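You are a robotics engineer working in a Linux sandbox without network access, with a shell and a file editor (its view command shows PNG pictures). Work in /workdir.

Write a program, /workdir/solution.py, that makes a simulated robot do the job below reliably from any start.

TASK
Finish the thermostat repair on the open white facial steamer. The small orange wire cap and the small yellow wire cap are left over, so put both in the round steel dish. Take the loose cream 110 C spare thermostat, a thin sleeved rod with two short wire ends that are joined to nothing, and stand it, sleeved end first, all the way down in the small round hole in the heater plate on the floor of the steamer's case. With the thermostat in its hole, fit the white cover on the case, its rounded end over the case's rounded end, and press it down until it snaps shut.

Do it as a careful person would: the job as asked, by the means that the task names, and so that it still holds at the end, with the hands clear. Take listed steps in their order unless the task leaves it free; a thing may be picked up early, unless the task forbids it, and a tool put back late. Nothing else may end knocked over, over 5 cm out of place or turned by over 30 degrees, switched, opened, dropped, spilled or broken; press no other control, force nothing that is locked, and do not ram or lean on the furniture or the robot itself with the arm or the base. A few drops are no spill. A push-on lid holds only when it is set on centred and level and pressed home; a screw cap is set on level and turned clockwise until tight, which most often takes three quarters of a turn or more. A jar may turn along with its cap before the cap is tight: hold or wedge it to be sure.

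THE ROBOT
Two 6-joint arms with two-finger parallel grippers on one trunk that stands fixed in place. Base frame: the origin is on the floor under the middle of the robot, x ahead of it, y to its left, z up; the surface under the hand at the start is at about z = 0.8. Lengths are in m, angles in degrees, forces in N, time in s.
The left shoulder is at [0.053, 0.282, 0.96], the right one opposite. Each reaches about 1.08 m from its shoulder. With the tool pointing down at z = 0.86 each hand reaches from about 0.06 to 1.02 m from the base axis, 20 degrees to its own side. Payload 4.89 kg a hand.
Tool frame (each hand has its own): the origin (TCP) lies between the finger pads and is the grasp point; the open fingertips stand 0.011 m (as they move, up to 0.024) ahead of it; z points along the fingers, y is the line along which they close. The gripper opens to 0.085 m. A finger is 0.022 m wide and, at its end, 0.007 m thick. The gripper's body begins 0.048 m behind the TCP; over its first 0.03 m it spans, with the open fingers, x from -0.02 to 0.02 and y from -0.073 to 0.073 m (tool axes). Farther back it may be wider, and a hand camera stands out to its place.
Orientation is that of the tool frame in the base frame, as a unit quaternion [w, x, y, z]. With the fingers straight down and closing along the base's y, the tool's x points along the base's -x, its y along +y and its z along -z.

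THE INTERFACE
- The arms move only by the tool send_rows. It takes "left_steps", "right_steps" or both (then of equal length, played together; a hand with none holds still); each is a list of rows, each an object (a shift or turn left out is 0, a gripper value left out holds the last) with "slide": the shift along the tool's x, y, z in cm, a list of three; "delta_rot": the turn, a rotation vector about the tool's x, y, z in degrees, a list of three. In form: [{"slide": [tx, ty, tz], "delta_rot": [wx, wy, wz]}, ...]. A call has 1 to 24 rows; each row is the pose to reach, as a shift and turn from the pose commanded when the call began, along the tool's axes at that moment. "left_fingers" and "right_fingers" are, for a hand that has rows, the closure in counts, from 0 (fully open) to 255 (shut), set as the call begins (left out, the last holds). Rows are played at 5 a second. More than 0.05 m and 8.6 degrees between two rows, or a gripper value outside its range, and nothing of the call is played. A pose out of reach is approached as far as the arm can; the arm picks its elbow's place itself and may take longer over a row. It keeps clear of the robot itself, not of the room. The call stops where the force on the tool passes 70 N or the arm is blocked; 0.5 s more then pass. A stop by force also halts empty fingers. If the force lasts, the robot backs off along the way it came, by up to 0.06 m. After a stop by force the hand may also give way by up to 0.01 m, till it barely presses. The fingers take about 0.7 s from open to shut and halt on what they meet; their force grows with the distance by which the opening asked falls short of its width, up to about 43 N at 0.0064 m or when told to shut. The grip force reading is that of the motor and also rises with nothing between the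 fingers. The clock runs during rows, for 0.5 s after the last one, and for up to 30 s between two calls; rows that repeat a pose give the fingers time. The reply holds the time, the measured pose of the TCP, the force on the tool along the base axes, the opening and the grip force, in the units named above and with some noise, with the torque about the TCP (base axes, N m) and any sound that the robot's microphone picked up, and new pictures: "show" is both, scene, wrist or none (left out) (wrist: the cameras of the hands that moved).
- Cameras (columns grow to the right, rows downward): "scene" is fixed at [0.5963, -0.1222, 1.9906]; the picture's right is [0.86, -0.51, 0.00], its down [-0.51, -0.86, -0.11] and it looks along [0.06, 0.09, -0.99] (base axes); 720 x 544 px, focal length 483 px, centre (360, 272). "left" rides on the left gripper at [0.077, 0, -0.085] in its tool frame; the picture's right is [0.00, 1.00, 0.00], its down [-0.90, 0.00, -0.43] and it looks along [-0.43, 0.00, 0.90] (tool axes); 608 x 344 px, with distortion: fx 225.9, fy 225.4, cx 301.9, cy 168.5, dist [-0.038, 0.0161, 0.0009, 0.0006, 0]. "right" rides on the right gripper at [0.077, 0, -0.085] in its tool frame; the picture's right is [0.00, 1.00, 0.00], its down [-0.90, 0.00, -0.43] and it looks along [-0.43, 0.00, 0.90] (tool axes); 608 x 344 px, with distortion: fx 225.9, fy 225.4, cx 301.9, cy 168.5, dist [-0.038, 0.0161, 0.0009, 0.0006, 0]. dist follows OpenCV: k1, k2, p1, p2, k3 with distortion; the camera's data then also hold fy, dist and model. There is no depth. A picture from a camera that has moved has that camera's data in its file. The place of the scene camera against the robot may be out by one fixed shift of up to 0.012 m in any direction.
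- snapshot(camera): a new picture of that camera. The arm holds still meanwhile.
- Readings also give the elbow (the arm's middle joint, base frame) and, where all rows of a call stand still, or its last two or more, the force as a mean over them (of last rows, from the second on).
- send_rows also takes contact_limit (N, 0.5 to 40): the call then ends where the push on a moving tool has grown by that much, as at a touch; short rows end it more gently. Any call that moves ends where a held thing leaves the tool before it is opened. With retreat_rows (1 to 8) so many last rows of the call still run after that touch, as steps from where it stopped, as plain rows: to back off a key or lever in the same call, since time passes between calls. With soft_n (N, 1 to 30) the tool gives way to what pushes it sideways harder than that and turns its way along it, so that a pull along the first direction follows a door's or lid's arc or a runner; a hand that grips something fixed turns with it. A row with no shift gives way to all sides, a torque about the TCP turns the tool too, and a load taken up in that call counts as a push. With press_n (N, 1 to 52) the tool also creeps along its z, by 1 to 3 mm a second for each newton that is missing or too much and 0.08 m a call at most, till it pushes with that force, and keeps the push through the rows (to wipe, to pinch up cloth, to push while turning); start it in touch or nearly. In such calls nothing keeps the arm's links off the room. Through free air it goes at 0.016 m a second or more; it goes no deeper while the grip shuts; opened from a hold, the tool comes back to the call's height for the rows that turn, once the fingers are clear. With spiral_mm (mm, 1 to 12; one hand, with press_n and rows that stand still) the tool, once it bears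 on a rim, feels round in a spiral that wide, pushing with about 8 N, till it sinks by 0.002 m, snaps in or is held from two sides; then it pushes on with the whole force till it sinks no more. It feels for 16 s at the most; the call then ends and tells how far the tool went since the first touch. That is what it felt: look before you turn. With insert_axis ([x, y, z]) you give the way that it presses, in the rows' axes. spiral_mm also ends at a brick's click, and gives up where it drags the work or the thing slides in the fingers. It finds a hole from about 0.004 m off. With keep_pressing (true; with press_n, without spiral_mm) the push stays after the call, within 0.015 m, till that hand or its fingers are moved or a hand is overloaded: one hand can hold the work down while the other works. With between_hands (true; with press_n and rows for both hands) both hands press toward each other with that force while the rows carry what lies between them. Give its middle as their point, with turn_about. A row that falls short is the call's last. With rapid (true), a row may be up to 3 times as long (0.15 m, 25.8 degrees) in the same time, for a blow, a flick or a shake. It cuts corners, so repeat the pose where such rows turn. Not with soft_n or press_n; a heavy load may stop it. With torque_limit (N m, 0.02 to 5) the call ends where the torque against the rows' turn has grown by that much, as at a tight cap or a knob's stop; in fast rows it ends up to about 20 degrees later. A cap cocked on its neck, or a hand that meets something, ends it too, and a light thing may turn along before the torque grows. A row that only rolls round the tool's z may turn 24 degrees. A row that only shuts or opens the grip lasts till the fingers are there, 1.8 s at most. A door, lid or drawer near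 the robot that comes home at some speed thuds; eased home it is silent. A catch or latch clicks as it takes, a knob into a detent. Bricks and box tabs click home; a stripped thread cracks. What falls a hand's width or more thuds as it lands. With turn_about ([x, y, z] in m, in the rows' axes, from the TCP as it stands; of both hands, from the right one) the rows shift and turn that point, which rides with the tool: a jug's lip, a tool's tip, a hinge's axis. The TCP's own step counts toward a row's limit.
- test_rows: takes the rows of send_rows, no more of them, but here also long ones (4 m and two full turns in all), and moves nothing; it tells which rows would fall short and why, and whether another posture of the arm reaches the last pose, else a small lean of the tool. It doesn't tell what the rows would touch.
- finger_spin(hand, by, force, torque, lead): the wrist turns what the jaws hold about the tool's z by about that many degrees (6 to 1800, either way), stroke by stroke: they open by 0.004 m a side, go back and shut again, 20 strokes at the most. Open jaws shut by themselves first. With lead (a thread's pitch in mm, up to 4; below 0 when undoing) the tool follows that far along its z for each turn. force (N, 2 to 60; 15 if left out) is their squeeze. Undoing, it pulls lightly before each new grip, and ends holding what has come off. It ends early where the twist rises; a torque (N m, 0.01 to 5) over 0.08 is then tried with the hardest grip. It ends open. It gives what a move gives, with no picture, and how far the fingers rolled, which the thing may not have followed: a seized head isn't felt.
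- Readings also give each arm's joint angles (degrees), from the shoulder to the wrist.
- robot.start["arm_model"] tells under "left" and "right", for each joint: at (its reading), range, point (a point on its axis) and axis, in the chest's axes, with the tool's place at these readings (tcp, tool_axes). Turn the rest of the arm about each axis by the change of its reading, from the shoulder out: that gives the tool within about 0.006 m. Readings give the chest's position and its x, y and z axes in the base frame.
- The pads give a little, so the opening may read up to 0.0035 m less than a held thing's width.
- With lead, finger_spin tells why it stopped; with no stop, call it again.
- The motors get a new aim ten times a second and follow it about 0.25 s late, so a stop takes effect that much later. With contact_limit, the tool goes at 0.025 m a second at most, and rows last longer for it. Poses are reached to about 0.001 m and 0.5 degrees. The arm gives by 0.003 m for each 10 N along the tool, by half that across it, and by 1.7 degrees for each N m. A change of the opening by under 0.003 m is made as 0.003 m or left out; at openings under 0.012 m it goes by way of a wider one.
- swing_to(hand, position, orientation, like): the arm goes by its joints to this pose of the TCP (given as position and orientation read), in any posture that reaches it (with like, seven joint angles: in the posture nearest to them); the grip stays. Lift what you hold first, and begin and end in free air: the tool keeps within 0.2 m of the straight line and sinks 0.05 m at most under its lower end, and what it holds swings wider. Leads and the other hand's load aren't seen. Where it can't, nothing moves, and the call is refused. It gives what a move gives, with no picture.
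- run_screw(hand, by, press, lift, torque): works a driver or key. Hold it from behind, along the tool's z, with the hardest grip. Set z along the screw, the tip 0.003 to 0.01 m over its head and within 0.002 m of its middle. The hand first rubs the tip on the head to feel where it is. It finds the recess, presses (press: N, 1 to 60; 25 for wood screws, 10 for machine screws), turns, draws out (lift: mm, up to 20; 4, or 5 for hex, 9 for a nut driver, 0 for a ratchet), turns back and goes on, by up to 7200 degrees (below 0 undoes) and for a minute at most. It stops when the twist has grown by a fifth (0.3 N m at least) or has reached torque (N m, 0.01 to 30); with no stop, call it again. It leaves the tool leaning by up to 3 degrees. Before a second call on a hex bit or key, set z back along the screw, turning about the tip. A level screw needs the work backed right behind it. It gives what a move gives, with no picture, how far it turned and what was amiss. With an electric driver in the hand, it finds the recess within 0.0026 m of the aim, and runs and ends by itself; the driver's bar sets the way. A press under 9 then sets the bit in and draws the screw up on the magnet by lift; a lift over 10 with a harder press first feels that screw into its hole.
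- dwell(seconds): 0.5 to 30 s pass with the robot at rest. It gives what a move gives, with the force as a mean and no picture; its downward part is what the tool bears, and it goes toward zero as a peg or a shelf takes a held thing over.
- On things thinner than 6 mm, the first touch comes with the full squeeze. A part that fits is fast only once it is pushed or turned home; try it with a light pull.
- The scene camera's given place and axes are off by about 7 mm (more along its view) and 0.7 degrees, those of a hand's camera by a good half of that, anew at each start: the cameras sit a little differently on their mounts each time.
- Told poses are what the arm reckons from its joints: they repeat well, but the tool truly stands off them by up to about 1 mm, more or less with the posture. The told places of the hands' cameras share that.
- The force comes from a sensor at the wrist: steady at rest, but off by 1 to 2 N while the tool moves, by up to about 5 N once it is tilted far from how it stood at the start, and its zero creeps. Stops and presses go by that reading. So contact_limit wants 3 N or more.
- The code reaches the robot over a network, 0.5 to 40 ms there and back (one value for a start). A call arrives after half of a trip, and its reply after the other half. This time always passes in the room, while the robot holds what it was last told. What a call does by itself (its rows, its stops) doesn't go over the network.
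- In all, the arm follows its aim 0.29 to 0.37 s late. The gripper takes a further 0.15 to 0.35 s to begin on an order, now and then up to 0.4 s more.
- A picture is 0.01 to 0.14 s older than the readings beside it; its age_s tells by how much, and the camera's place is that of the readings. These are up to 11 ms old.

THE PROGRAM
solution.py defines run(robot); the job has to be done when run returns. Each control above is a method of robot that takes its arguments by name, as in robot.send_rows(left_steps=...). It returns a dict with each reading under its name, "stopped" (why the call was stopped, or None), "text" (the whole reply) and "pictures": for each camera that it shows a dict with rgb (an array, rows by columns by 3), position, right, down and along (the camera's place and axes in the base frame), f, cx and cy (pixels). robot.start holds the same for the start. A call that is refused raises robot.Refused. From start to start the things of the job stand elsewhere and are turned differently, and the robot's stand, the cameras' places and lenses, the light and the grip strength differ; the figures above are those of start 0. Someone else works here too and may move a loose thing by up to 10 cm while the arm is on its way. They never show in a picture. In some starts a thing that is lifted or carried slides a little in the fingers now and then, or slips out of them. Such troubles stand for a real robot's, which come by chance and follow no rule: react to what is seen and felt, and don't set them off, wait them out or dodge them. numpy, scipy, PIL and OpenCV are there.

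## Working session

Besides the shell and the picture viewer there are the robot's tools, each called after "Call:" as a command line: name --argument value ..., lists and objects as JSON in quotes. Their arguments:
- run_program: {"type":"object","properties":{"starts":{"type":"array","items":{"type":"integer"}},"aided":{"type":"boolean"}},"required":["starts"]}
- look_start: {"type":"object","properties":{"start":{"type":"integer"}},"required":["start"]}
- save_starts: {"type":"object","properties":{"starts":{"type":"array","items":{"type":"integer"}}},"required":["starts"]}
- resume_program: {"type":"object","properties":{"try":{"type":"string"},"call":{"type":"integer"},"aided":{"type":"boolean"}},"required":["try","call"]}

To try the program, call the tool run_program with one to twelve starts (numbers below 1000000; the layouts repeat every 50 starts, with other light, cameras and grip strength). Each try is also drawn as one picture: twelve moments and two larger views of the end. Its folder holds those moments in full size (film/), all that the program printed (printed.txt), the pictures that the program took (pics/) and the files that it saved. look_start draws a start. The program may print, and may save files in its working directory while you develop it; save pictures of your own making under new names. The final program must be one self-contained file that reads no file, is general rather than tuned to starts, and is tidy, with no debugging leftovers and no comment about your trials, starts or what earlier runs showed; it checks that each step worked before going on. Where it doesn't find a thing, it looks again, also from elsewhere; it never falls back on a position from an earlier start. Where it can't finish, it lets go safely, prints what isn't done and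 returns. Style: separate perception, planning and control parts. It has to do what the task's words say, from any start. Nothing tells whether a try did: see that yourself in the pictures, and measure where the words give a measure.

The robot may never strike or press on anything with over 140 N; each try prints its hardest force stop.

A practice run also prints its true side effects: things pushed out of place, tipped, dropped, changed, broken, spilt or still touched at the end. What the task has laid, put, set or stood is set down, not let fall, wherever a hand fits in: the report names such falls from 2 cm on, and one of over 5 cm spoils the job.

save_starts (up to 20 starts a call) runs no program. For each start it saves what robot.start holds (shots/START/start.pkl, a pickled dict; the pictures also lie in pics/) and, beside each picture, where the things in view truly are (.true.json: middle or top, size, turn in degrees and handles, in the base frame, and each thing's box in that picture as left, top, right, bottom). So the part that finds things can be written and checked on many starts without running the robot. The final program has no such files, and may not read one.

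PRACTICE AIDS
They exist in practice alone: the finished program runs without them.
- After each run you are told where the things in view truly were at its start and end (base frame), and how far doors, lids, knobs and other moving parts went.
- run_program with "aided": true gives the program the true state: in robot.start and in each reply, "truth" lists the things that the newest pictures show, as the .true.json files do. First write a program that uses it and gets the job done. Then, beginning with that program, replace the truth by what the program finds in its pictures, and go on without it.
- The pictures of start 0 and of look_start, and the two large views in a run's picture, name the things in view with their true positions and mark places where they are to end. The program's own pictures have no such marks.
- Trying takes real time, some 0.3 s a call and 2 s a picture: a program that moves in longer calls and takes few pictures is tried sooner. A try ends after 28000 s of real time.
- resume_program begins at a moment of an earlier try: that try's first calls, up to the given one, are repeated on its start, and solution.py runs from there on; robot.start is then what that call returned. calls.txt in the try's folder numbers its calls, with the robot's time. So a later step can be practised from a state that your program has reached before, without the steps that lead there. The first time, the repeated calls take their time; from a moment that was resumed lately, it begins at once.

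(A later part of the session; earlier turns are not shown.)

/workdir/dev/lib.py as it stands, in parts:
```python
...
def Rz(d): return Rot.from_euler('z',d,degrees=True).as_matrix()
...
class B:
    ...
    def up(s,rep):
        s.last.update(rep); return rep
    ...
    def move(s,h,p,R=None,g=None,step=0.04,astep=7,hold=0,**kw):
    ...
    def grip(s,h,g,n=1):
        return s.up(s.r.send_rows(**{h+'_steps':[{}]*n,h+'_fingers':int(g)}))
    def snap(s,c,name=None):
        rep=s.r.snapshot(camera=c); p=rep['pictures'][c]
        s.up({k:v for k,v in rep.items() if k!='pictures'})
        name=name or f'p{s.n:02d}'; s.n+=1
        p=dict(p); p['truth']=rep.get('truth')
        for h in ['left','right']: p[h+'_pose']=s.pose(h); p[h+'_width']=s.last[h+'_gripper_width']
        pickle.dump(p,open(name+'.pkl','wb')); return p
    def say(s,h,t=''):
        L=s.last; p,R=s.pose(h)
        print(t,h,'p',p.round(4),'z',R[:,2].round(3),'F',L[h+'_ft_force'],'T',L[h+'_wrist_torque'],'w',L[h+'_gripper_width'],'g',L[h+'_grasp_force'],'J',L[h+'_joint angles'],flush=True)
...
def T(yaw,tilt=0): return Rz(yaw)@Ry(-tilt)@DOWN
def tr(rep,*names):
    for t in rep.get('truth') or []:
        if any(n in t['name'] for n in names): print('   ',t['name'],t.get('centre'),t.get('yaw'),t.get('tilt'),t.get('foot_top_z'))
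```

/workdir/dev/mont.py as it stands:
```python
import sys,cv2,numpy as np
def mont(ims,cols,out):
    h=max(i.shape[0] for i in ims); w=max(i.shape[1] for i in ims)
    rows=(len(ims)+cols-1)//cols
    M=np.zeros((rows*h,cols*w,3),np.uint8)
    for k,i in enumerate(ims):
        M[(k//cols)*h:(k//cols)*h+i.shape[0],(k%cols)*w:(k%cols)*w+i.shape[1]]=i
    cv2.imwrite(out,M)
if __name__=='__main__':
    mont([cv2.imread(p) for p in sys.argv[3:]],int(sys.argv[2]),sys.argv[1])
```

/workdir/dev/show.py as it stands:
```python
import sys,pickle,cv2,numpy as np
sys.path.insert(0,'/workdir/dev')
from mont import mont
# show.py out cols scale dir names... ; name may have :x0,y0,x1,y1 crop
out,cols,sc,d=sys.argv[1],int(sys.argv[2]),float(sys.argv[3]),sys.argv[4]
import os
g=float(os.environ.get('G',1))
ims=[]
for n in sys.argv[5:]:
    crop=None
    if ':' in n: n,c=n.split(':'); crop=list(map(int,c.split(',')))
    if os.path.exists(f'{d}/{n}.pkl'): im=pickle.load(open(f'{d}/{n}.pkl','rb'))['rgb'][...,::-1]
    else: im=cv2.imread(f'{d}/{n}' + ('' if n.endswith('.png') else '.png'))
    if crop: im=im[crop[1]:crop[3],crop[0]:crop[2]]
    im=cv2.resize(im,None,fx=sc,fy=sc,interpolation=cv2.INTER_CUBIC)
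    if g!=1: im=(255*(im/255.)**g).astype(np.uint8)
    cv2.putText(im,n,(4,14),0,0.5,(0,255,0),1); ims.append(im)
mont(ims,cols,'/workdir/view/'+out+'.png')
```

```bash
cd /workdir; cat runs/010_start0/printed.txt | cut -c1-130 | head -18; G=0.7 python3 dev/show.py a 4 2 runs/010_start0 $(for n in a2 a2r a5r a6 a7 a8 b50 b10 b1 b2 b3 b4; do echo $n:210,70,400,270; done)
```

```text
[[-1.    0.    0.  ]
 [-0.    0.71 -0.71]
 [-0.   -0.71 -0.71]]
 left p [0.4265 0.0982 1.068 ] z [ 0.    -0.711 -0.704] F [-2.3, 1.2, 0.3] T [-0.1, -0.22, 0.24] w 0.018 g 0.1 J [2.4, -12.6, 0.0,
wires? left p [0.4264 0.0563 1.0266] z [-0.003 -0.707 -0.707] F [-2.0, 2.8, 0.6] T [0.02, -0.2, 0.23] w 0.0012 g 35.1 J [8.8, -6.0
 right p [ 0.4204 -0.001   0.9999] z [-0.002  0.711 -0.703] F [0.6, -3.0, 4.2] T [-0.07, 0.0, 0.03] w 0.0065 g 42.2 J [16.6, 1.6, 
    spare thermostat [0.42, 0.027, 0.998] -180.0 45 [0.973, 1.022]
alone left p [0.4264 0.0559 1.027 ] z [-0.003 -0.707 -0.707] F [-2.3, 1.4, 0.2] T [-0.14, -0.23, 0.24] w 0.0012 g 35.5 J [8.8, -6.
    spare thermostat [0.42, 0.026, 0.998] 180.0 45 [0.974, 1.023]
    spare thermostat [0.494, 0.199, 0.99] -169.0 0 [0.959, 1.021]
 left p [0.4995 0.1999 1.0309] z [ 0.003  0.006 -1.   ] F [0.2, 0.0, 0.2] T [0.01, 0.03, -0.01] w 0.0012 g 35.4 J [10.9, -0.3, 0.0
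    spare thermostat [0.414, 0.298, 0.958] -169.0 0 [0.927, 0.989]
    spare thermostat [0.673, 0.01, 1.012] -169.0 0 [0.981, 1.043]
 left p [0.6792 0.0117 1.053 ] z [ 0.    -0.002 -1.   ] F [-0.2, 0.1, -0.3] T [-0.01, -0.02, 0.0] w 0.0012 g 35.2 J [23.0, 34.0, 0
    spare thermostat [0.673, 0.01, 0.933] -169.0 0 [0.901, 0.964]
    red wire splice [0.655, 0.002, 0.882] 106.0 90 [0.88, 0.884]
 left p [0.6791 0.0115 0.9734] z [ 0.    -0.002 -1.   ] F [0.3, 0.4, 0.3] T [-0.05, 0.03, 0.01] w 0.0012 g 35.7 J [23.0, 35.7, 0.0
    spare thermostat [0.674, 0.01, 0.893] -169.0 1 [0.862, 0.924]
```

View /workdir/view/a.png

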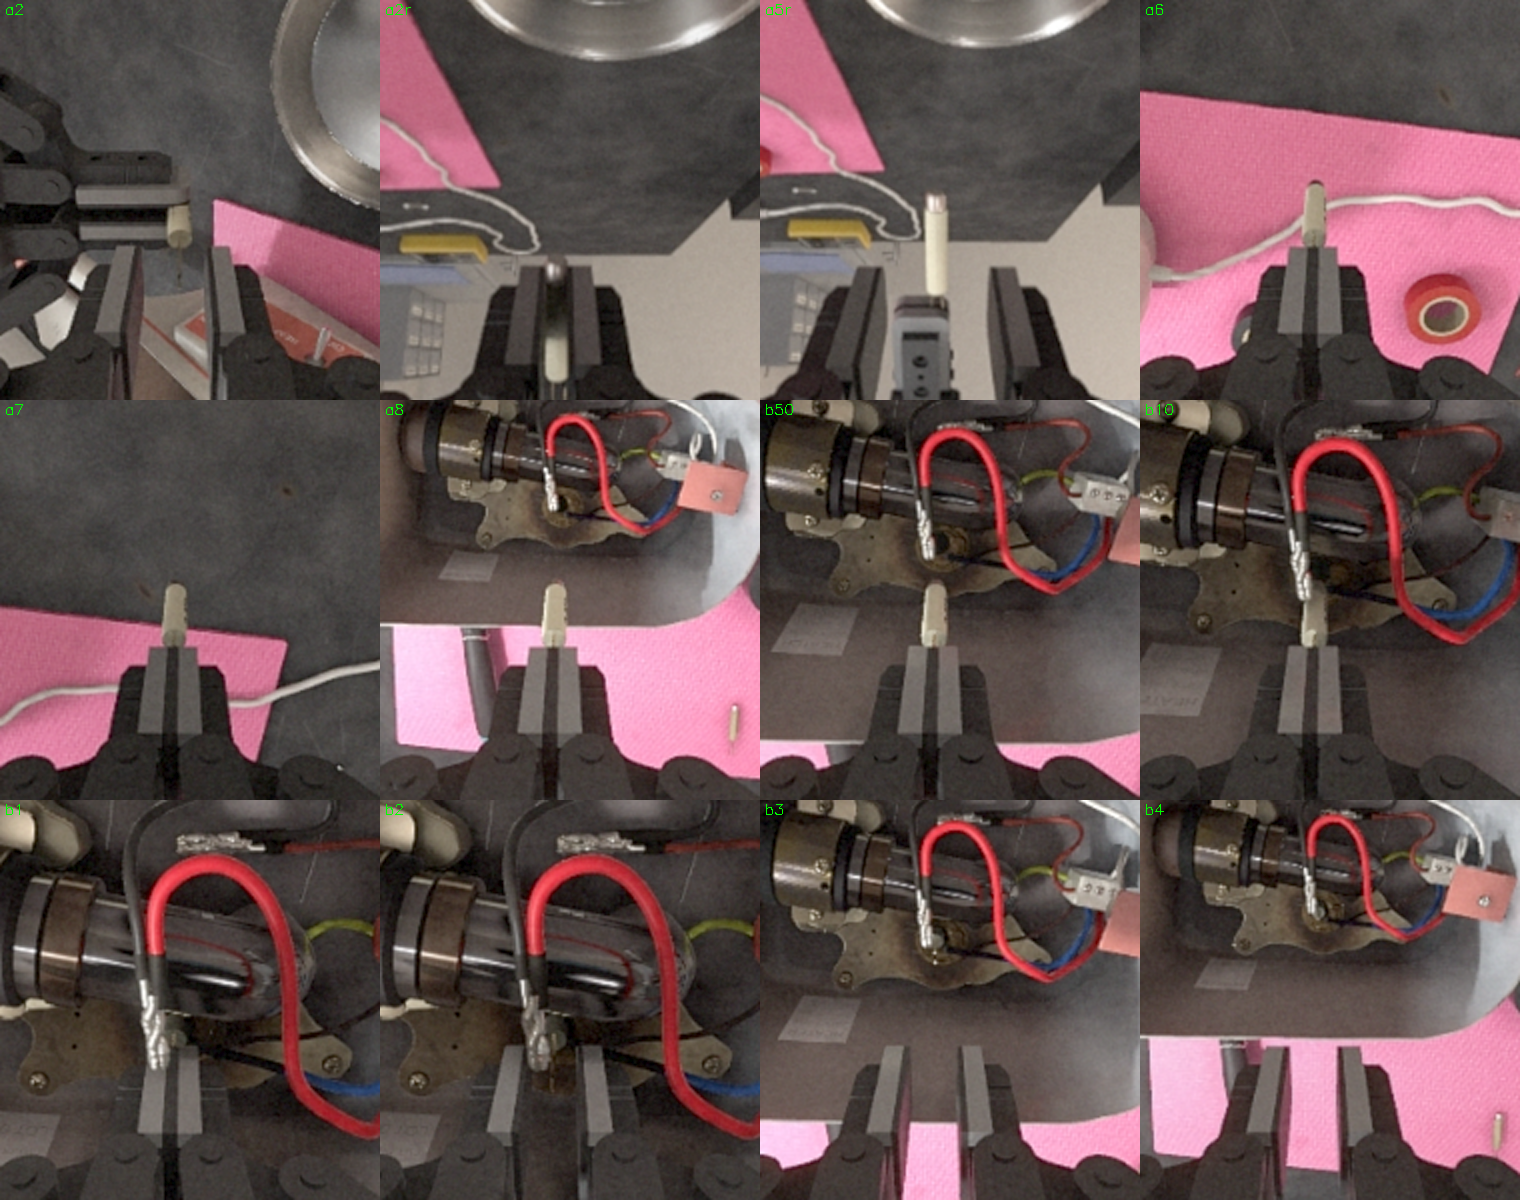

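```bash
cd /workdir
cat > dev/e8.py <<'E'
def run(robot):
    b=B(robot)
    h='right'
    for dx,dy,dyaw in [(0,0.002,0),(0,0.004,0),(0,-0.002,0),(0,-0.004,0),(0.003,0,0),(0.005,0,0),(0,0,1.0)]:
        p=np.array([0.645+dx,0.1125+dy,0.98])
        b.move(h,p,T(-90+dyaw),hold=1)
        b.move(h,p-[0,0,0.02],T(-90+dyaw),contact_limit=3); b.say(h,(dx,dy,dyaw)); tr(b.snap(h,'z'),'cover','facial')
        b.move(h,p,T(-90+dyaw),hold=1)
    dx,dy,dyaw=0.003,0.0,0.5
    p=np.array([0.645+dx,0.1125+dy,0.98])
    b.move(h,p,T(-90+dyaw),hold=1)
    b.move(h,p-[0,0,0.02],T(-90+dyaw),contact_limit=3)
    b.grip(h,180); 
    b.move(h,[0.645,0.125,1.02],T(-90),hold=1); tr(b.snap(h,'a3'),'cover')
    b.move(h,[0.645,-0.02,1.02],T(-90),g=255,hold=1)
    rep=b.move(h,[0.645,-0.02,0.97],T(-90),contact_limit=4)
    for f in [20,35,50]:
        rep=b.up(robot.send_rows(right_steps=[{}]*4,press_n=f)); b.say(h,f); print(rep.get('heard')); tr(b.snap(h,'a5'),'cover')
E
cat dev/lib.py dev/e8.py > solution.py; sed -n 46,53p runs/008_start0/calls.txt
```

```text
46 59.7 s send_rows
47 61.3 s send_rows
48 61.3 s snapshot
49 65.5 s send_rows
50 65.6 s snapshot
51 66.6 s send_rows
52 66.6 s snapshot
53 68.2 s dwell
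```

Call:
resume_program --try "008_start0" --call 52 --aided true

```text
start 0: the program ran to its end; ended at 104 s after 41 calls; force stops 0; side effects: steamer/cap is still touched; picture: runs/011_start0/film.png
truly, at the start (base frame, m): wire cap middle [0.894, 0.316, 0.81], turned 96.0 degrees; steel parts dish middle [0.394, 0.026, 0.821], turned -82.0 degrees; wire cap middle [0.902, 0.277, 0.81], turned 79.0 degrees; spare thermostat middle [0.401, -0.15, 0.804], turned 90.0 degrees; heater hole top [0.673, 0.01, 0.819], turned -90.0 degrees; facial steamer middle [0.645, -0.008, 0.875], turned -90.0 degrees; steam nozzle middle [0.645, -0.25, 0.87], turned to 0.0 degrees (shut 0.0, open 90.0); heat knob middle [0.545, -0.024, 0.889], turned to 35.0 degrees (shut -35.0, open 35.0); white lamp lead middle [0.619, 0.076, 0.881]; steamer power switch middle [0.542, 0.031, 0.884], turned to -25.0 degrees (shut -25.0, open 25.0); insulating tape middle [0.65, 0.335, 0.814], turned 50.0 degrees; wired thermostat middle [0.596, -0.032, 0.844], turned 177.0 degrees; blue wire middle [0.661, 0.064, 0.871]; brown wire middle [0.619, 0.055, 0.851]; red wire middle [0.646, 0.04, 0.884]; thermostat lead middle [0.614, -0.004, 0.861]
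truly, at the end (base frame, m): wire cap middle [0.894, 0.316, 0.81], turned 96.0 degrees; steel parts dish middle [0.394, 0.026, 0.821], turned -82.0 degrees; wire cap middle [0.902, 0.277, 0.81], turned 79.0 degrees; spare thermostat middle [0.401, -0.15, 0.804], turned 90.0 degrees; facial steamer middle [0.645, -0.007, 0.875], turned -90.0 degrees; steamer cover middle [0.649, -0.007, 0.956], turned -90.0 degrees; arm set screw middle [0.642, -0.041, 0.886], turned to 0.0 degrees (shut 0.0, open 540.0); heat knob middle [0.546, -0.024, 0.889], turned to 35.0 degrees (shut -35.0, open 35.0); steamer power switch middle [0.542, 0.032, 0.884], turned to -25.0 degrees (shut -25.0, open 25.0); steam nozzle middle [0.646, -0.249, 0.869], turned to 0.0 degrees (shut 0.0, open 90.0); foam mat middle [0.721, 0.147, 0.802], turned -86.0 degrees; bit screwdriver middle [0.829, -0.03, 0.817], turned 104.0 degrees; insulating tape middle [0.705, 0.195, 0.814], turned -70.0 degrees; steamer cord middle [0.543, 0.491, 0.807]; blackened fuse middle [0.62, 0.47, 0.803], turned -11.0 degrees; insulating tape middle [0.65, 0.335, 0.814], turned 50.0 degrees
truly, parts that move: steam nozzle turns from 0 (shut) to 90 (open) degrees: 0 at the start, 0 to 0 on the way, 0 at the end; heat knob turns from -35 (shut) to 35 (open) degrees: 35 at the start, 35 to 35 on the way, 35 at the end; steamer power switch turns from -25 (shut) to 25 (open) degrees: -25 at the start, -25 to -25 on the way, -25 at the end; soldering station dial turns from 0 (shut) to 270 (open) degrees: 0 at the start, 0 to 0 on the way, 0 at the end; work lamp switch turns from -25 (shut) to 25 (open) degrees: 25 at the start, 25 to 25 on the way, 25 at the end; arm set screw turns from 0 (shut) to 540 (open) degrees: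 0 at the start, 0 to 0 on the way, 0 at the end
1 (right hand): the force on the tool changed by as much as was asked; the commanded pose now lies on the row's line, as far along as the tool got
(0.003, 0, 0) right p [0.6488 0.1125 0.9692] z [ 0.001  0.004 -1.   ] F [0.1, -0.8, 0.4] T [0.1, -0.08, -0.01] w 0.0099 g 42.6 J [32.4, 43.7, 0.0, 54.6, 98.5, 89.9, 122.5]
    facial steamer [0.645, -0.008, 0.875] -90.0 0 [0.805, 0.945]
    steamer cover [0.649, -0.008, 0.959] -90.0 1 [0.941, 0.976]
STOP right stopped in row 1 (right hand): the force on the tool changed by as much as was asked; the commanded pose now lies on the row's line, as far along as the tool got
(0.005, 0, 0) right p [0.6508 0.1121 0.9691] z [ 0.     0.006 -1.   ] F [-0.2, 0.1, 0.2] T [0.07, -0.07, 0.01] w 0.0099 g 42.8 J [32.2, 43.9, 0.0, 54.2, 98.2, 89.8, 122.3]
    facial steamer [0.645, -0.008, 0.875] -90.0 0 [0.805, 0.945]
    steamer cover [0.651, -0.008, 0.959] -90.0 1 [0.941, 0.976]
STOP right stopped in row 1 (right hand): the force on the tool changed by as much as was asked; the commanded pose now lies on the row's line, as far along as the tool got
(0, 0, 1.0) right p [0.6446 0.1124 0.9691] z [ 0.006 -0.006 -1.   ] F [0.5, -0.5, 0.9] T [0.07, -0.03, 0.0] w 0.0099 g 43.3 J [32.7, 43.3, 0.0, 55.2, 98.6, 90.4, 121.8]
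    facial steamer [0.645, -0.008, 0.875] -90.0 0 [0.805, 0.945]
    steamer cover [0.647, -0.008, 0.96] -89.0 0 [0.943, 0.977]
STOP right stopped in row 1 (right hand): the force on the tool changed by as much as was asked; the commanded pose now lies on the row's line, as far along as the tool got
    steamer cover [0.648, -0.008, 0.956] -90.0 2 [0.937, 0.975]
STOP right stopped in row 2 (right hand): the force on the tool changed by as much as was asked; the commanded pose now lies on the row's line, as far along as the tool got
20 right p [ 0.6452 -0.0202  0.9958] z [ 0.003  0.006 -1.   ] F [-2.9, -2.7, 20.3] T [0.08, -0.02, 0.01] w 0.0 g 30.5 J [23.3, 30.2, 0.0, 73.2, 103.6, 89.7, 112.9]
None
    steamer cover [0.648, -0.008, 0.956] -90.0 2 [0.937, 0.975]
35 right p [ 0.6453 -0.0201  0.9957] z [ 0.007  0.007 -1.   ] F [-4.5, -4.0, 35.7] T [0.05, 0.06, 0.02] w 0.0 g 33.4 J [23.4, 30.1, 0.0, 73.4, 104.0, 89.8, 112.9]
None
    steamer cover [0.648, -0.007, 0.956] -90.0 2 [0.937, 0.975]
50 right p [ 0.6455 -0.0199  0.9956] z [ 0.013  0.007 -1.   ] F [-6.2, -4.8, 49.2] T [-0.02, 0.09, 0.05] w 0.0 g 32.3 J [23.4, 30.1, 0.0, 73.5, 104.3, 89.8, 112.9]
None
    steamer cover [0.649, -0.007, 0.956] -90.0 2 [0.937, 0.975]
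```

```bash
cd /workdir; grep -v STOP runs/011_start0/printed.txt | cut -c1-125
```

```text
(0, 0.002, 0) right p [0.6453 0.1145 0.9642] z [-0.001 -0.001 -1.   ] F [0.0, -1.0, 0.4] T [0.16, -0.02, -0.01] w 0.0099 g 42
    facial steamer [0.645, -0.008, 0.875] -90.0 0 [0.805, 0.945]
    steamer cover [0.645, -0.005, 0.958] -90.0 2 [0.939, 0.977]
(0, 0.004, 0) right p [0.6447 0.1162 0.967 ] z [-0.    -0.003 -1.   ] F [-0.3, -0.5, 1.1] T [0.23, 0.0, -0.01] w 0.0099 g 42.
    facial steamer [0.645, -0.008, 0.875] -90.0 0 [0.805, 0.945]
    steamer cover [0.645, -0.004, 0.961] -90.0 1 [0.942, 0.98]
(0, -0.002, 0) right p [0.6447 0.1104 0.9702] z [-0.     0.006 -1.   ] F [0.0, -0.8, 0.3] T [0.25, -0.02, -0.02] w 0.0099 g 4
    facial steamer [0.645, -0.008, 0.875] -90.0 0 [0.805, 0.945]
    steamer cover [0.645, -0.01, 0.962] -90.0 1 [0.945, 0.98]
(0, -0.004, 0) right p [0.6449 0.1087 0.97  ] z [ 0.    -0.003 -1.   ] F [-0.4, -0.3, 0.5] T [0.17, -0.06, -0.02] w 0.0099 g 
    facial steamer [0.645, -0.008, 0.875] -90.0 0 [0.805, 0.945]
    steamer cover [0.645, -0.012, 0.961] -90.0 0 [0.945, 0.977]
(0.003, 0, 0) right p [0.6488 0.1125 0.9692] z [ 0.001  0.004 -1.   ] F [0.1, -0.8, 0.4] T [0.1, -0.08, -0.01] w 0.0099 g 42.
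    facial steamer [0.645, -0.008, 0.875] -90.0 0 [0.805, 0.945]
    steamer cover [0.649, -0.008, 0.959] -90.0 1 [0.941, 0.976]
(0.005, 0, 0) right p [0.6508 0.1121 0.9691] z [ 0.     0.006 -1.   ] F [-0.2, 0.1, 0.2] T [0.07, -0.07, 0.01] w 0.0099 g 42.
    facial steamer [0.645, -0.008, 0.875] -90.0 0 [0.805, 0.945]
    steamer cover [0.651, -0.008, 0.959] -90.0 1 [0.941, 0.976]
(0, 0, 1.0) right p [0.6446 0.1124 0.9691] z [ 0.006 -0.006 -1.   ] F [0.5, -0.5, 0.9] T [0.07, -0.03, 0.0] w 0.0099 g 43.3 J
    facial steamer [0.645, -0.008, 0.875] -90.0 0 [0.805, 0.945]
    steamer cover [0.647, -0.008, 0.96] -89.0 0 [0.943, 0.977]
    steamer cover [0.648, -0.008, 0.956] -90.0 2 [0.937, 0.975]
20 right p [ 0.6452 -0.0202  0.9958] z [ 0.003  0.006 -1.   ] F [-2.9, -2.7, 20.3] T [0.08, -0.02, 0.01] w 0.0 g 30.5 J [23.3
None
    steamer cover [0.648, -0.008, 0.956] -90.0 2 [0.937, 0.975]
35 right p [ 0.6453 -0.0201  0.9957] z [ 0.007  0.007 -1.   ] F [-4.5, -4.0, 35.7] T [0.05, 0.06, 0.02] w 0.0 g 33.4 J [23.4,
None
    steamer cover [0.648, -0.007, 0.956] -90.0 2 [0.937, 0.975]
50 right p [ 0.6455 -0.0199  0.9956] z [ 0.013  0.007 -1.   ] F [-6.2, -4.8, 49.2] T [-0.02, 0.09, 0.05] w 0.0 g 32.3 J [23.4
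None
    steamer cover [0.649, -0.007, 0.956] -90.0 2 [0.937, 0.975]
```

```bash
cd /workdir; ls; ls dev runs view | head -100; cat dev/lib.py
```

```text
dev
pics
runs
shots
solution.py
start0
view
dev:
cal0.pkl
common.py
e1.py
e2.py
e3.py
e4.py
e5.py
e6.py
e7.py
e8.py
geo.py
lib.py
mont.py
show.py

runs:
004_start0
005_start0
006_start0
007_start0
008_start0
009_start0
010_start0
011_start0

view:
a.png
b.png
m0.png
m1.png
o0.png
o1.png
import numpy as np, cv2, pickle
from scipy.spatial.transform import Rotation as Rot
DOWN=np.array([[-1.,0,0],[0,1,0],[0,0,-1]])
CAM_P=np.array([0.077,0,-0.085])
def Rz(d): return Rot.from_euler('z',d,degrees=True).as_matrix()
def Ry(d): return Rot.from_euler('y',d,degrees=True).as_matrix()
def Rx(d): return Rot.from_euler('x',d,degrees=True).as_matrix()
def q2R(q): return Rot.from_quat([q[1],q[2],q[3],q[0]]).as_matrix()
def R2q(R):
    q=Rot.from_matrix(R).as_quat(); return [float(q[3]),float(q[0]),float(q[1]),float(q[2])]
class B:
    def __init__(s,robot):
        s.r=robot; s.last=dict(robot.start); s.n=0
    def up(s,rep):
        s.last.update(rep); return rep
    def pose(s,h): return np.array(s.last[h+'_position'],float),q2R(s.last[h+'_orientation'])
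    def rows(s,h,p,R,step=0.04,astep=7,nmin=1):
        p0,R0=s.pose(h); d=R0.T@(np.asarray(p)-p0); w=Rot.from_matrix(R0.T@R).as_rotvec(degrees=True)
        n=int(max(nmin,np.ceil(np.linalg.norm(d)/step),np.ceil(np.linalg.norm(w)/astep)))
        return [{'slide':(d*100*k/n).tolist(),'delta_rot':(w*k/n).tolist()} for k in range(1,n+1)]
    def move(s,h,p,R=None,g=None,step=0.04,astep=7,hold=0,**kw):
        if R is None: R=s.pose(h)[1]
        while True:
            rows=s.rows(h,p,R,step,astep); last=len(rows)+hold<=24
            rows=rows+[rows[-1]]*hold if last else rows[:min(24,len(rows)-1)]
            a={h+'_steps':rows}
            if g is not None: a[h+'_fingers']=int(g)
            rep=s.up(s.r.send_rows(**a,**kw))
            if rep['stopped']: print('STOP',h,rep['stopped'])
            if last or rep['stopped']: return rep
    def move2(s,pl,Rl,pr,Rr,step=0.04,astep=7,gl=None,gr=None,hold=0,**kw):
        while True:
            n=max(len(s.rows('left',pl,Rl,step,astep)),len(s.rows('right',pr,Rr,step,astep)))
            l=s.rows('left',pl,Rl,step,astep,n); r=s.rows('right',pr,Rr,step,astep,n)
            last=n+hold<=24
            l=l+[l[-1]]*hold if last else l[:min(24,n-1)]; r=r+[r[-1]]*hold if last else r[:min(24,n-1)]
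            a={}
            if gl is not None: a['left_fingers']=gl
            if gr is not None: a['right_fingers']=gr
            rep=s.up(s.r.send_rows(left_steps=l,right_steps=r,**a,**kw))
            if rep['stopped']: print('STOP2',rep['stopped'])
            if last or rep['stopped']: return rep
    def grip(s,h,g,n=1):
        return s.up(s.r.send_rows(**{h+'_steps':[{}]*n,h+'_fingers':int(g)}))
    def snap(s,c,name=None):
        rep=s.r.snapshot(camera=c); p=rep['pictures'][c]
        s.up({k:v for k,v in rep.items() if k!='pictures'})
        name=name or f'p{s.n:02d}'; s.n+=1
        p=dict(p); p['truth']=rep.get('truth')
        for h in ['left','right']: p[h+'_pose']=s.pose(h); p[h+'_width']=s.last[h+'_gripper_width']
        pickle.dump(p,open(name+'.pkl','wb')); return p
    def say(s,h,t=''):
        L=s.last; p,R=s.pose(h)
        print(t,h,'p',p.round(4),'z',R[:,2].round(3),'F',L[h+'_ft_force'],'T',L[h+'_wrist_torque'],'w',L[h+'_gripper_width'],'g',L[h+'_grasp_force'],'J',L[h+'_joint angles'],flush=True)
    def cam_at(s,h,c,R,**kw):
        return s.move(h,np.asarray(c)-R@CAM_P,R,hold=1,**kw)
def T(yaw,tilt=0): return Rz(yaw)@Ry(-tilt)@DOWN
def tr(rep,*names):
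    for t in rep.get('truth') or []:
        if any(n in t['name'] for n in names): print('   ',t['name'],t.get('centre'),t.get('yaw'),t.get('tilt'),t.get('foot_top_z'))
```

```bash
cd /workdir; cat dev/geo.py; cat dev/common.py; cat dev/show.py; cat dev/e7.py; cat dev/e8.py
```

```text
import pickle,numpy as np,cv2,glob,itertools
from scipy.optimize import least_squares
from scipy.spatial.transform import Rotation as Rot
from common import proj,mont,ortho
def L(run,n): return pickle.load(open(glob.glob(f'/workdir/runs/{run}*/{n}.pkl')[0],'rb'))
def axes(p):
    A=np.stack([p['right'],p['down'],p['along']],1); u,_,v=np.linalg.svd(A); return u@v
def camrays(p,uv):
    uv=np.asarray(uv,float).reshape(-1,1,2)
    K=np.array([[p['f'],0,p['cx']],[0,p.get('fy',p['f']),p['cy']],[0,0,1]])
    xy=cv2.undistortPointsIter(uv,K,np.asarray(p.get('dist',np.zeros(5)),float),None,None,(3,30,1e-9)).reshape(-1,2)
    d=np.c_[xy,np.ones(len(xy))]; return d/np.linalg.norm(d,axis=1,keepdims=True)
def fix(p,x):
    q=dict(p); A=axes(p); q['position']=p['position']+A@x[:3]; A=A@Rot.from_rotvec(x[3:6]).as_matrix()
    q['right'],q['down'],q['along']=A.T; return q
def rays(p,uv): return camrays(p,uv)@axes(p).T
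def tri(obs):
    M=np.zeros((3,3)); b=np.zeros(3)
    for p,uv in obs:
        d=rays(p,uv)[0]; P=np.eye(3)-np.outer(d,d); M+=P; b+=P@p['position']
    X=np.linalg.solve(M,b); return X,[np.round(proj(p,X)-uv,1).tolist() for p,uv in obs]
def onz(p,uv,z):
    d=rays(p,uv); return p['position']+d*((z-p['position'][2])/d[:,2:3])
def calib(P,verbose=True):
    sift=cv2.SIFT_create(contrastThreshold=0.01); F=[]
    for p in P:
        g=cv2.cvtColor(p['rgb'],cv2.COLOR_RGB2GRAY); g=(255*(g/255.)**0.6).astype(np.uint8)
        m=np.full(g.shape,255,np.uint8); m[210:,:225]=0; m[210:,372:]=0; m[320:]=0
        k,d=sift.detectAndCompute(g,m); F.append((camrays(p,[a.pt for a in k])if len(k) else None,d))
    O=[]
    for i,j in itertools.combinations(range(len(P)),2):
        if F[i][1] is None or F[j][1] is None: continue
        ms=[a for a,b in cv2.BFMatcher().knnMatch(F[i][1],F[j][1],k=2) if a.distance<0.75*b.distance]
        for m in ms: O.append((i,j,*F[i][0][m.queryIdx],*F[j][0][m.trainIdx]))
    O=np.array(O); I=O[:,0].astype(int); J=O[:,1].astype(int)
    A=np.array([axes(p) for p in P]); C=np.array([p['position'] for p in P])
    def res(x,k):
        AA=A@Rot.from_rotvec(x[3:]).as_matrix(); CC=C+A@x[:3]
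        a=np.einsum('nij,nj->ni',AA[I[k]],O[k,2:5]); b=np.einsum('nij,nj->ni',AA[J[k]],O[k,5:8]); t=CC[J[k]]-CC[I[k]]
        e=np.einsum('ni,ni->n',np.cross(a,b),t)
        return 226*e/np.sqrt((np.cross(t,a)**2).sum(1)+(np.cross(t,b)**2).sum(1))
    x=np.zeros(6); al=np.arange(len(O))
    for th in [8,3,1.5,1]:
        k=al[np.abs(res(x,al))<th]
        r=least_squares(lambda x:np.r_[res(x,k),x[:3]/0.004*0.3,x[3:]/0.007*0.3],x,loss='soft_l1',f_scale=0.4); x=r.x
    sd=np.sqrt(np.diag(np.linalg.inv(r.jac.T@r.jac)))*0.3
    if verbose: print(len(O),len(k),'rms',res(x,k).std().round(2),'mm',(x[:3]*1e3).round(2),'deg',np.degrees(x[3:]).round(2),'sd',(sd[:3]*1e3).round(2),np.degrees(sd[3:]).round(2))
    return x
def zoom(p,cx,cy,hw,hh,sc,g=0.7,name='',pts=None,tick=10):
    im=np.pad(p['rgb'][...,::-1],((200,200),(200,200),(0,0)))
    x0,y0=int(cx-hw),int(cy-hh); im=im[y0+200:y0+200+2*hh,x0+200:x0+200+2*hw]
    im=cv2.resize(im,None,fx=sc,fy=sc,interpolation=cv2.INTER_CUBIC); im=(255*(im/255.)**g).astype(np.uint8)
    for x in range((x0//tick+1)*tick,x0+2*hw,tick):
        X=int((x-x0+0.5)*sc); cv2.line(im,(X,0),(X,6),(0,255,255)); 
        if x%(2*tick)==0: cv2.putText(im,str(x),(X-12,18),0,0.35,(0,255,255))
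    for y in range((y0//tick+1)*tick,y0+2*hh,tick):
        Y=int((y-y0+0.5)*sc); cv2.line(im,(0,Y),(6,Y),(0,255,255))
        if y%(2*tick)==0: cv2.putText(im,str(y),(8,Y+4),0,0.35,(0,255,255))
    if pts is not None:
        for u,v in proj(p,np.asarray(pts,float).reshape(-1,3)):
            cv2.circle(im,(int((u-x0+0.5)*sc),int((v-y0+0.5)*sc)),1,(0,255,0),-1)
    cv2.putText(im,name,(30,im.shape[0]-6),0,0.5,(0,255,0)); return im
import json,pickle,numpy as np,cv2
def load(s): return pickle.load(open(f'/workdir/shots/{s}/start.pkl','rb'))
def truth(s):
    T={}
    for c in ['scene','left','right']:
        for t in json.load(open(f'/workdir/shots/{s}/pics/000_{c}.true.json'))['things']:
            T[(t['name'],tuple(t.get('centre',t.get('top',[]))))]=t
    return list(T.values())
def proj(p,P):
    P=np.asarray(P,float); d=P-np.asarray(p['position'])
    z=d@np.asarray(p['along']); x=d@np.asarray(p['right'])/z; y=d@np.asarray(p['down'])/z
    if 'dist' in p:
        k1,k2,p1,p2,k3=p['dist']; r2=x*x+y*y; f=1+k1*r2+k2*r2**2+k3*r2**3
        x,y=x*f+2*p1*x*y+p2*(r2+2*x*x), y*f+p1*(r2+2*y*y)+2*p2*x*y
    u=p['f']*x+p['cx']; v=p.get('fy',p['f'])*y+p['cy']
    u=np.where(z>0,u,-1e4); v=np.where(z>0,v,-1e4)
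    return np.stack([u,v],-1)
def ortho(p,x0,x1,y0,y1,z,res):
    # image: rows -> decreasing x, cols -> decreasing y
    xs=np.arange(x1,x0,-res); ys=np.arange(y1,y0,-res)
    X,Y=np.meshgrid(xs,ys,indexing='ij')
    uv=proj(p,np.stack([X,Y,np.full_like(X,z)],-1)).astype(np.float32)
    return cv2.remap(np.ascontiguousarray(p['rgb']),uv[...,0],uv[...,1],cv2.INTER_CUBIC)
from mont import mont
import sys,pickle,cv2,numpy as np
sys.path.insert(0,'/workdir/dev')
from mont import mont
# show.py out cols scale dir names... ; name may have :x0,y0,x1,y1 crop
out,cols,sc,d=sys.argv[1],int(sys.argv[2]),float(sys.argv[3]),sys.argv[4]
import os
g=float(os.environ.get('G',1))
ims=[]
for n in sys.argv[5:]:
    crop=None
    if ':' in n: n,c=n.split(':'); crop=list(map(int,c.split(',')))
    if os.path.exists(f'{d}/{n}.pkl'): im=pickle.load(open(f'{d}/{n}.pkl','rb'))['rgb'][...,::-1]
    else: im=cv2.imread(f'{d}/{n}' + ('' if n.endswith('.png') else '.png'))
    if crop: im=im[crop[1]:crop[3],crop[0]:crop[2]]
    im=cv2.resize(im,None,fx=sc,fy=sc,interpolation=cv2.INTER_CUBIC)
    if g!=1: im=(255*(im/255.)**g).astype(np.uint8)
    cv2.putText(im,n,(4,14),0,0.5,(0,255,0),1); ims.append(im)
mont(ims,cols,'/workdir/view/'+out+'.png')
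def run(robot):
    b=B(robot)
    def dw(h,t,s=1): b.up(robot.dwell(seconds=s)); b.say(h,t)
    H=np.array([0.42,0,1.0]); RA=T(90,45); RB=T(-90,45)@Rz(-90)
    print(RB.round(2))
    top=H+RA@[-0.027,0,0.0208]
    zb=RB[:,2]; off=-RB[:,0]*0.0065
    b.move('left',top-zb*0.09+off,RB,g=200,hold=1); b.say('left'); b.snap('left','a1')
    b.move('left',top-zb*(0.024+0.008)+off,RB,step=0.02,hold=1); b.snap('left','a2'); b.snap('right','a2r')
    b.grip('left',255); b.say('left','wires?'); b.say('right'); tr(b.snap('left','a3'),'spare')
    b.grip('right',170); b.say('left','alone')
    b.move('right',H-RA[:,2]*0.04,RA,step=0.02,hold=1); tr(b.snap('left','a5'),'spare');b.snap('right','a5r')
    R=T(11); tip=np.array([0.0065,0,0.072])
    b.move2([0.50,0.2,1.03],R,[0.45,-0.35,1.08],T(0),hold=1); tr(b.snap('left','a6'),'spare'); b.say('left')
    b.move('left',[0.42,0.3,1.0],R,hold=1); tr(b.snap('left','a7'),'spare')
    hole=np.array([0.673,0.01,0.851])
    b.move('left',hole+[0,0,0.13]-R@tip,R,hold=1); tr(b.snap('left','a8'),'spare'); b.say('left')
    for dz in [0.05,0.01]:
        b.move('left',hole+[0,0,dz]-R@tip,R,step=0.02,hold=1); tr(b.snap('left',f'b{int(dz*1000)}'),'spare','splice'); b.say('left')
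    b.move('left',hole+[0,0,-0.04]-R@tip,R,contact_limit=3); tr(b.snap('left','b1'),'spare','splice'); b.say('left')
    b.grip('left',215); tr(b.snap('left','b2'),'spare','splice'); b.say('left')
    b.move('left',hole+[0,0,0.06]-R@tip,R,step=0.015,hold=1); tr(b.snap('left','b3'),'spare','splice')
    b.move('left',hole+[0,0,0.12]-R@tip,R,hold=1); tr(b.snap('left','b4'),'spare','splice')
def run(robot):
    b=B(robot)
    h='right'
    for dx,dy,dyaw in [(0,0.002,0),(0,0.004,0),(0,-0.002,0),(0,-0.004,0),(0.003,0,0),(0.005,0,0),(0,0,1.0)]:
        p=np.array([0.645+dx,0.1125+dy,0.98])
        b.move(h,p,T(-90+dyaw),hold=1)
        b.move(h,p-[0,0,0.02],T(-90+dyaw),contact_limit=3); b.say(h,(dx,dy,dyaw)); tr(b.snap(h,'z'),'cover','facial')
        b.move(h,p,T(-90+dyaw),hold=1)
    dx,dy,dyaw=0.003,0.0,0.5
    p=np.array([0.645+dx,0.1125+dy,0.98])
    b.move(h,p,T(-90+dyaw),hold=1)
    b.move(h,p-[0,0,0.02],T(-90+dyaw),contact_limit=3)
    b.grip(h,180); 
    b.move(h,[0.645,0.125,1.02],T(-90),hold=1); tr(b.snap(h,'a3'),'cover')
    b.move(h,[0.645,-0.02,1.02],T(-90),g=255,hold=1)
    rep=b.move(h,[0.645,-0.02,0.97],T(-90),contact_limit=4)
    for f in [20,35,50]:
        rep=b.up(robot.send_rows(right_steps=[{}]*4,press_n=f)); b.say(h,f); print(rep.get('heard')); tr(b.snap(h,'a5'),'cover')
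```

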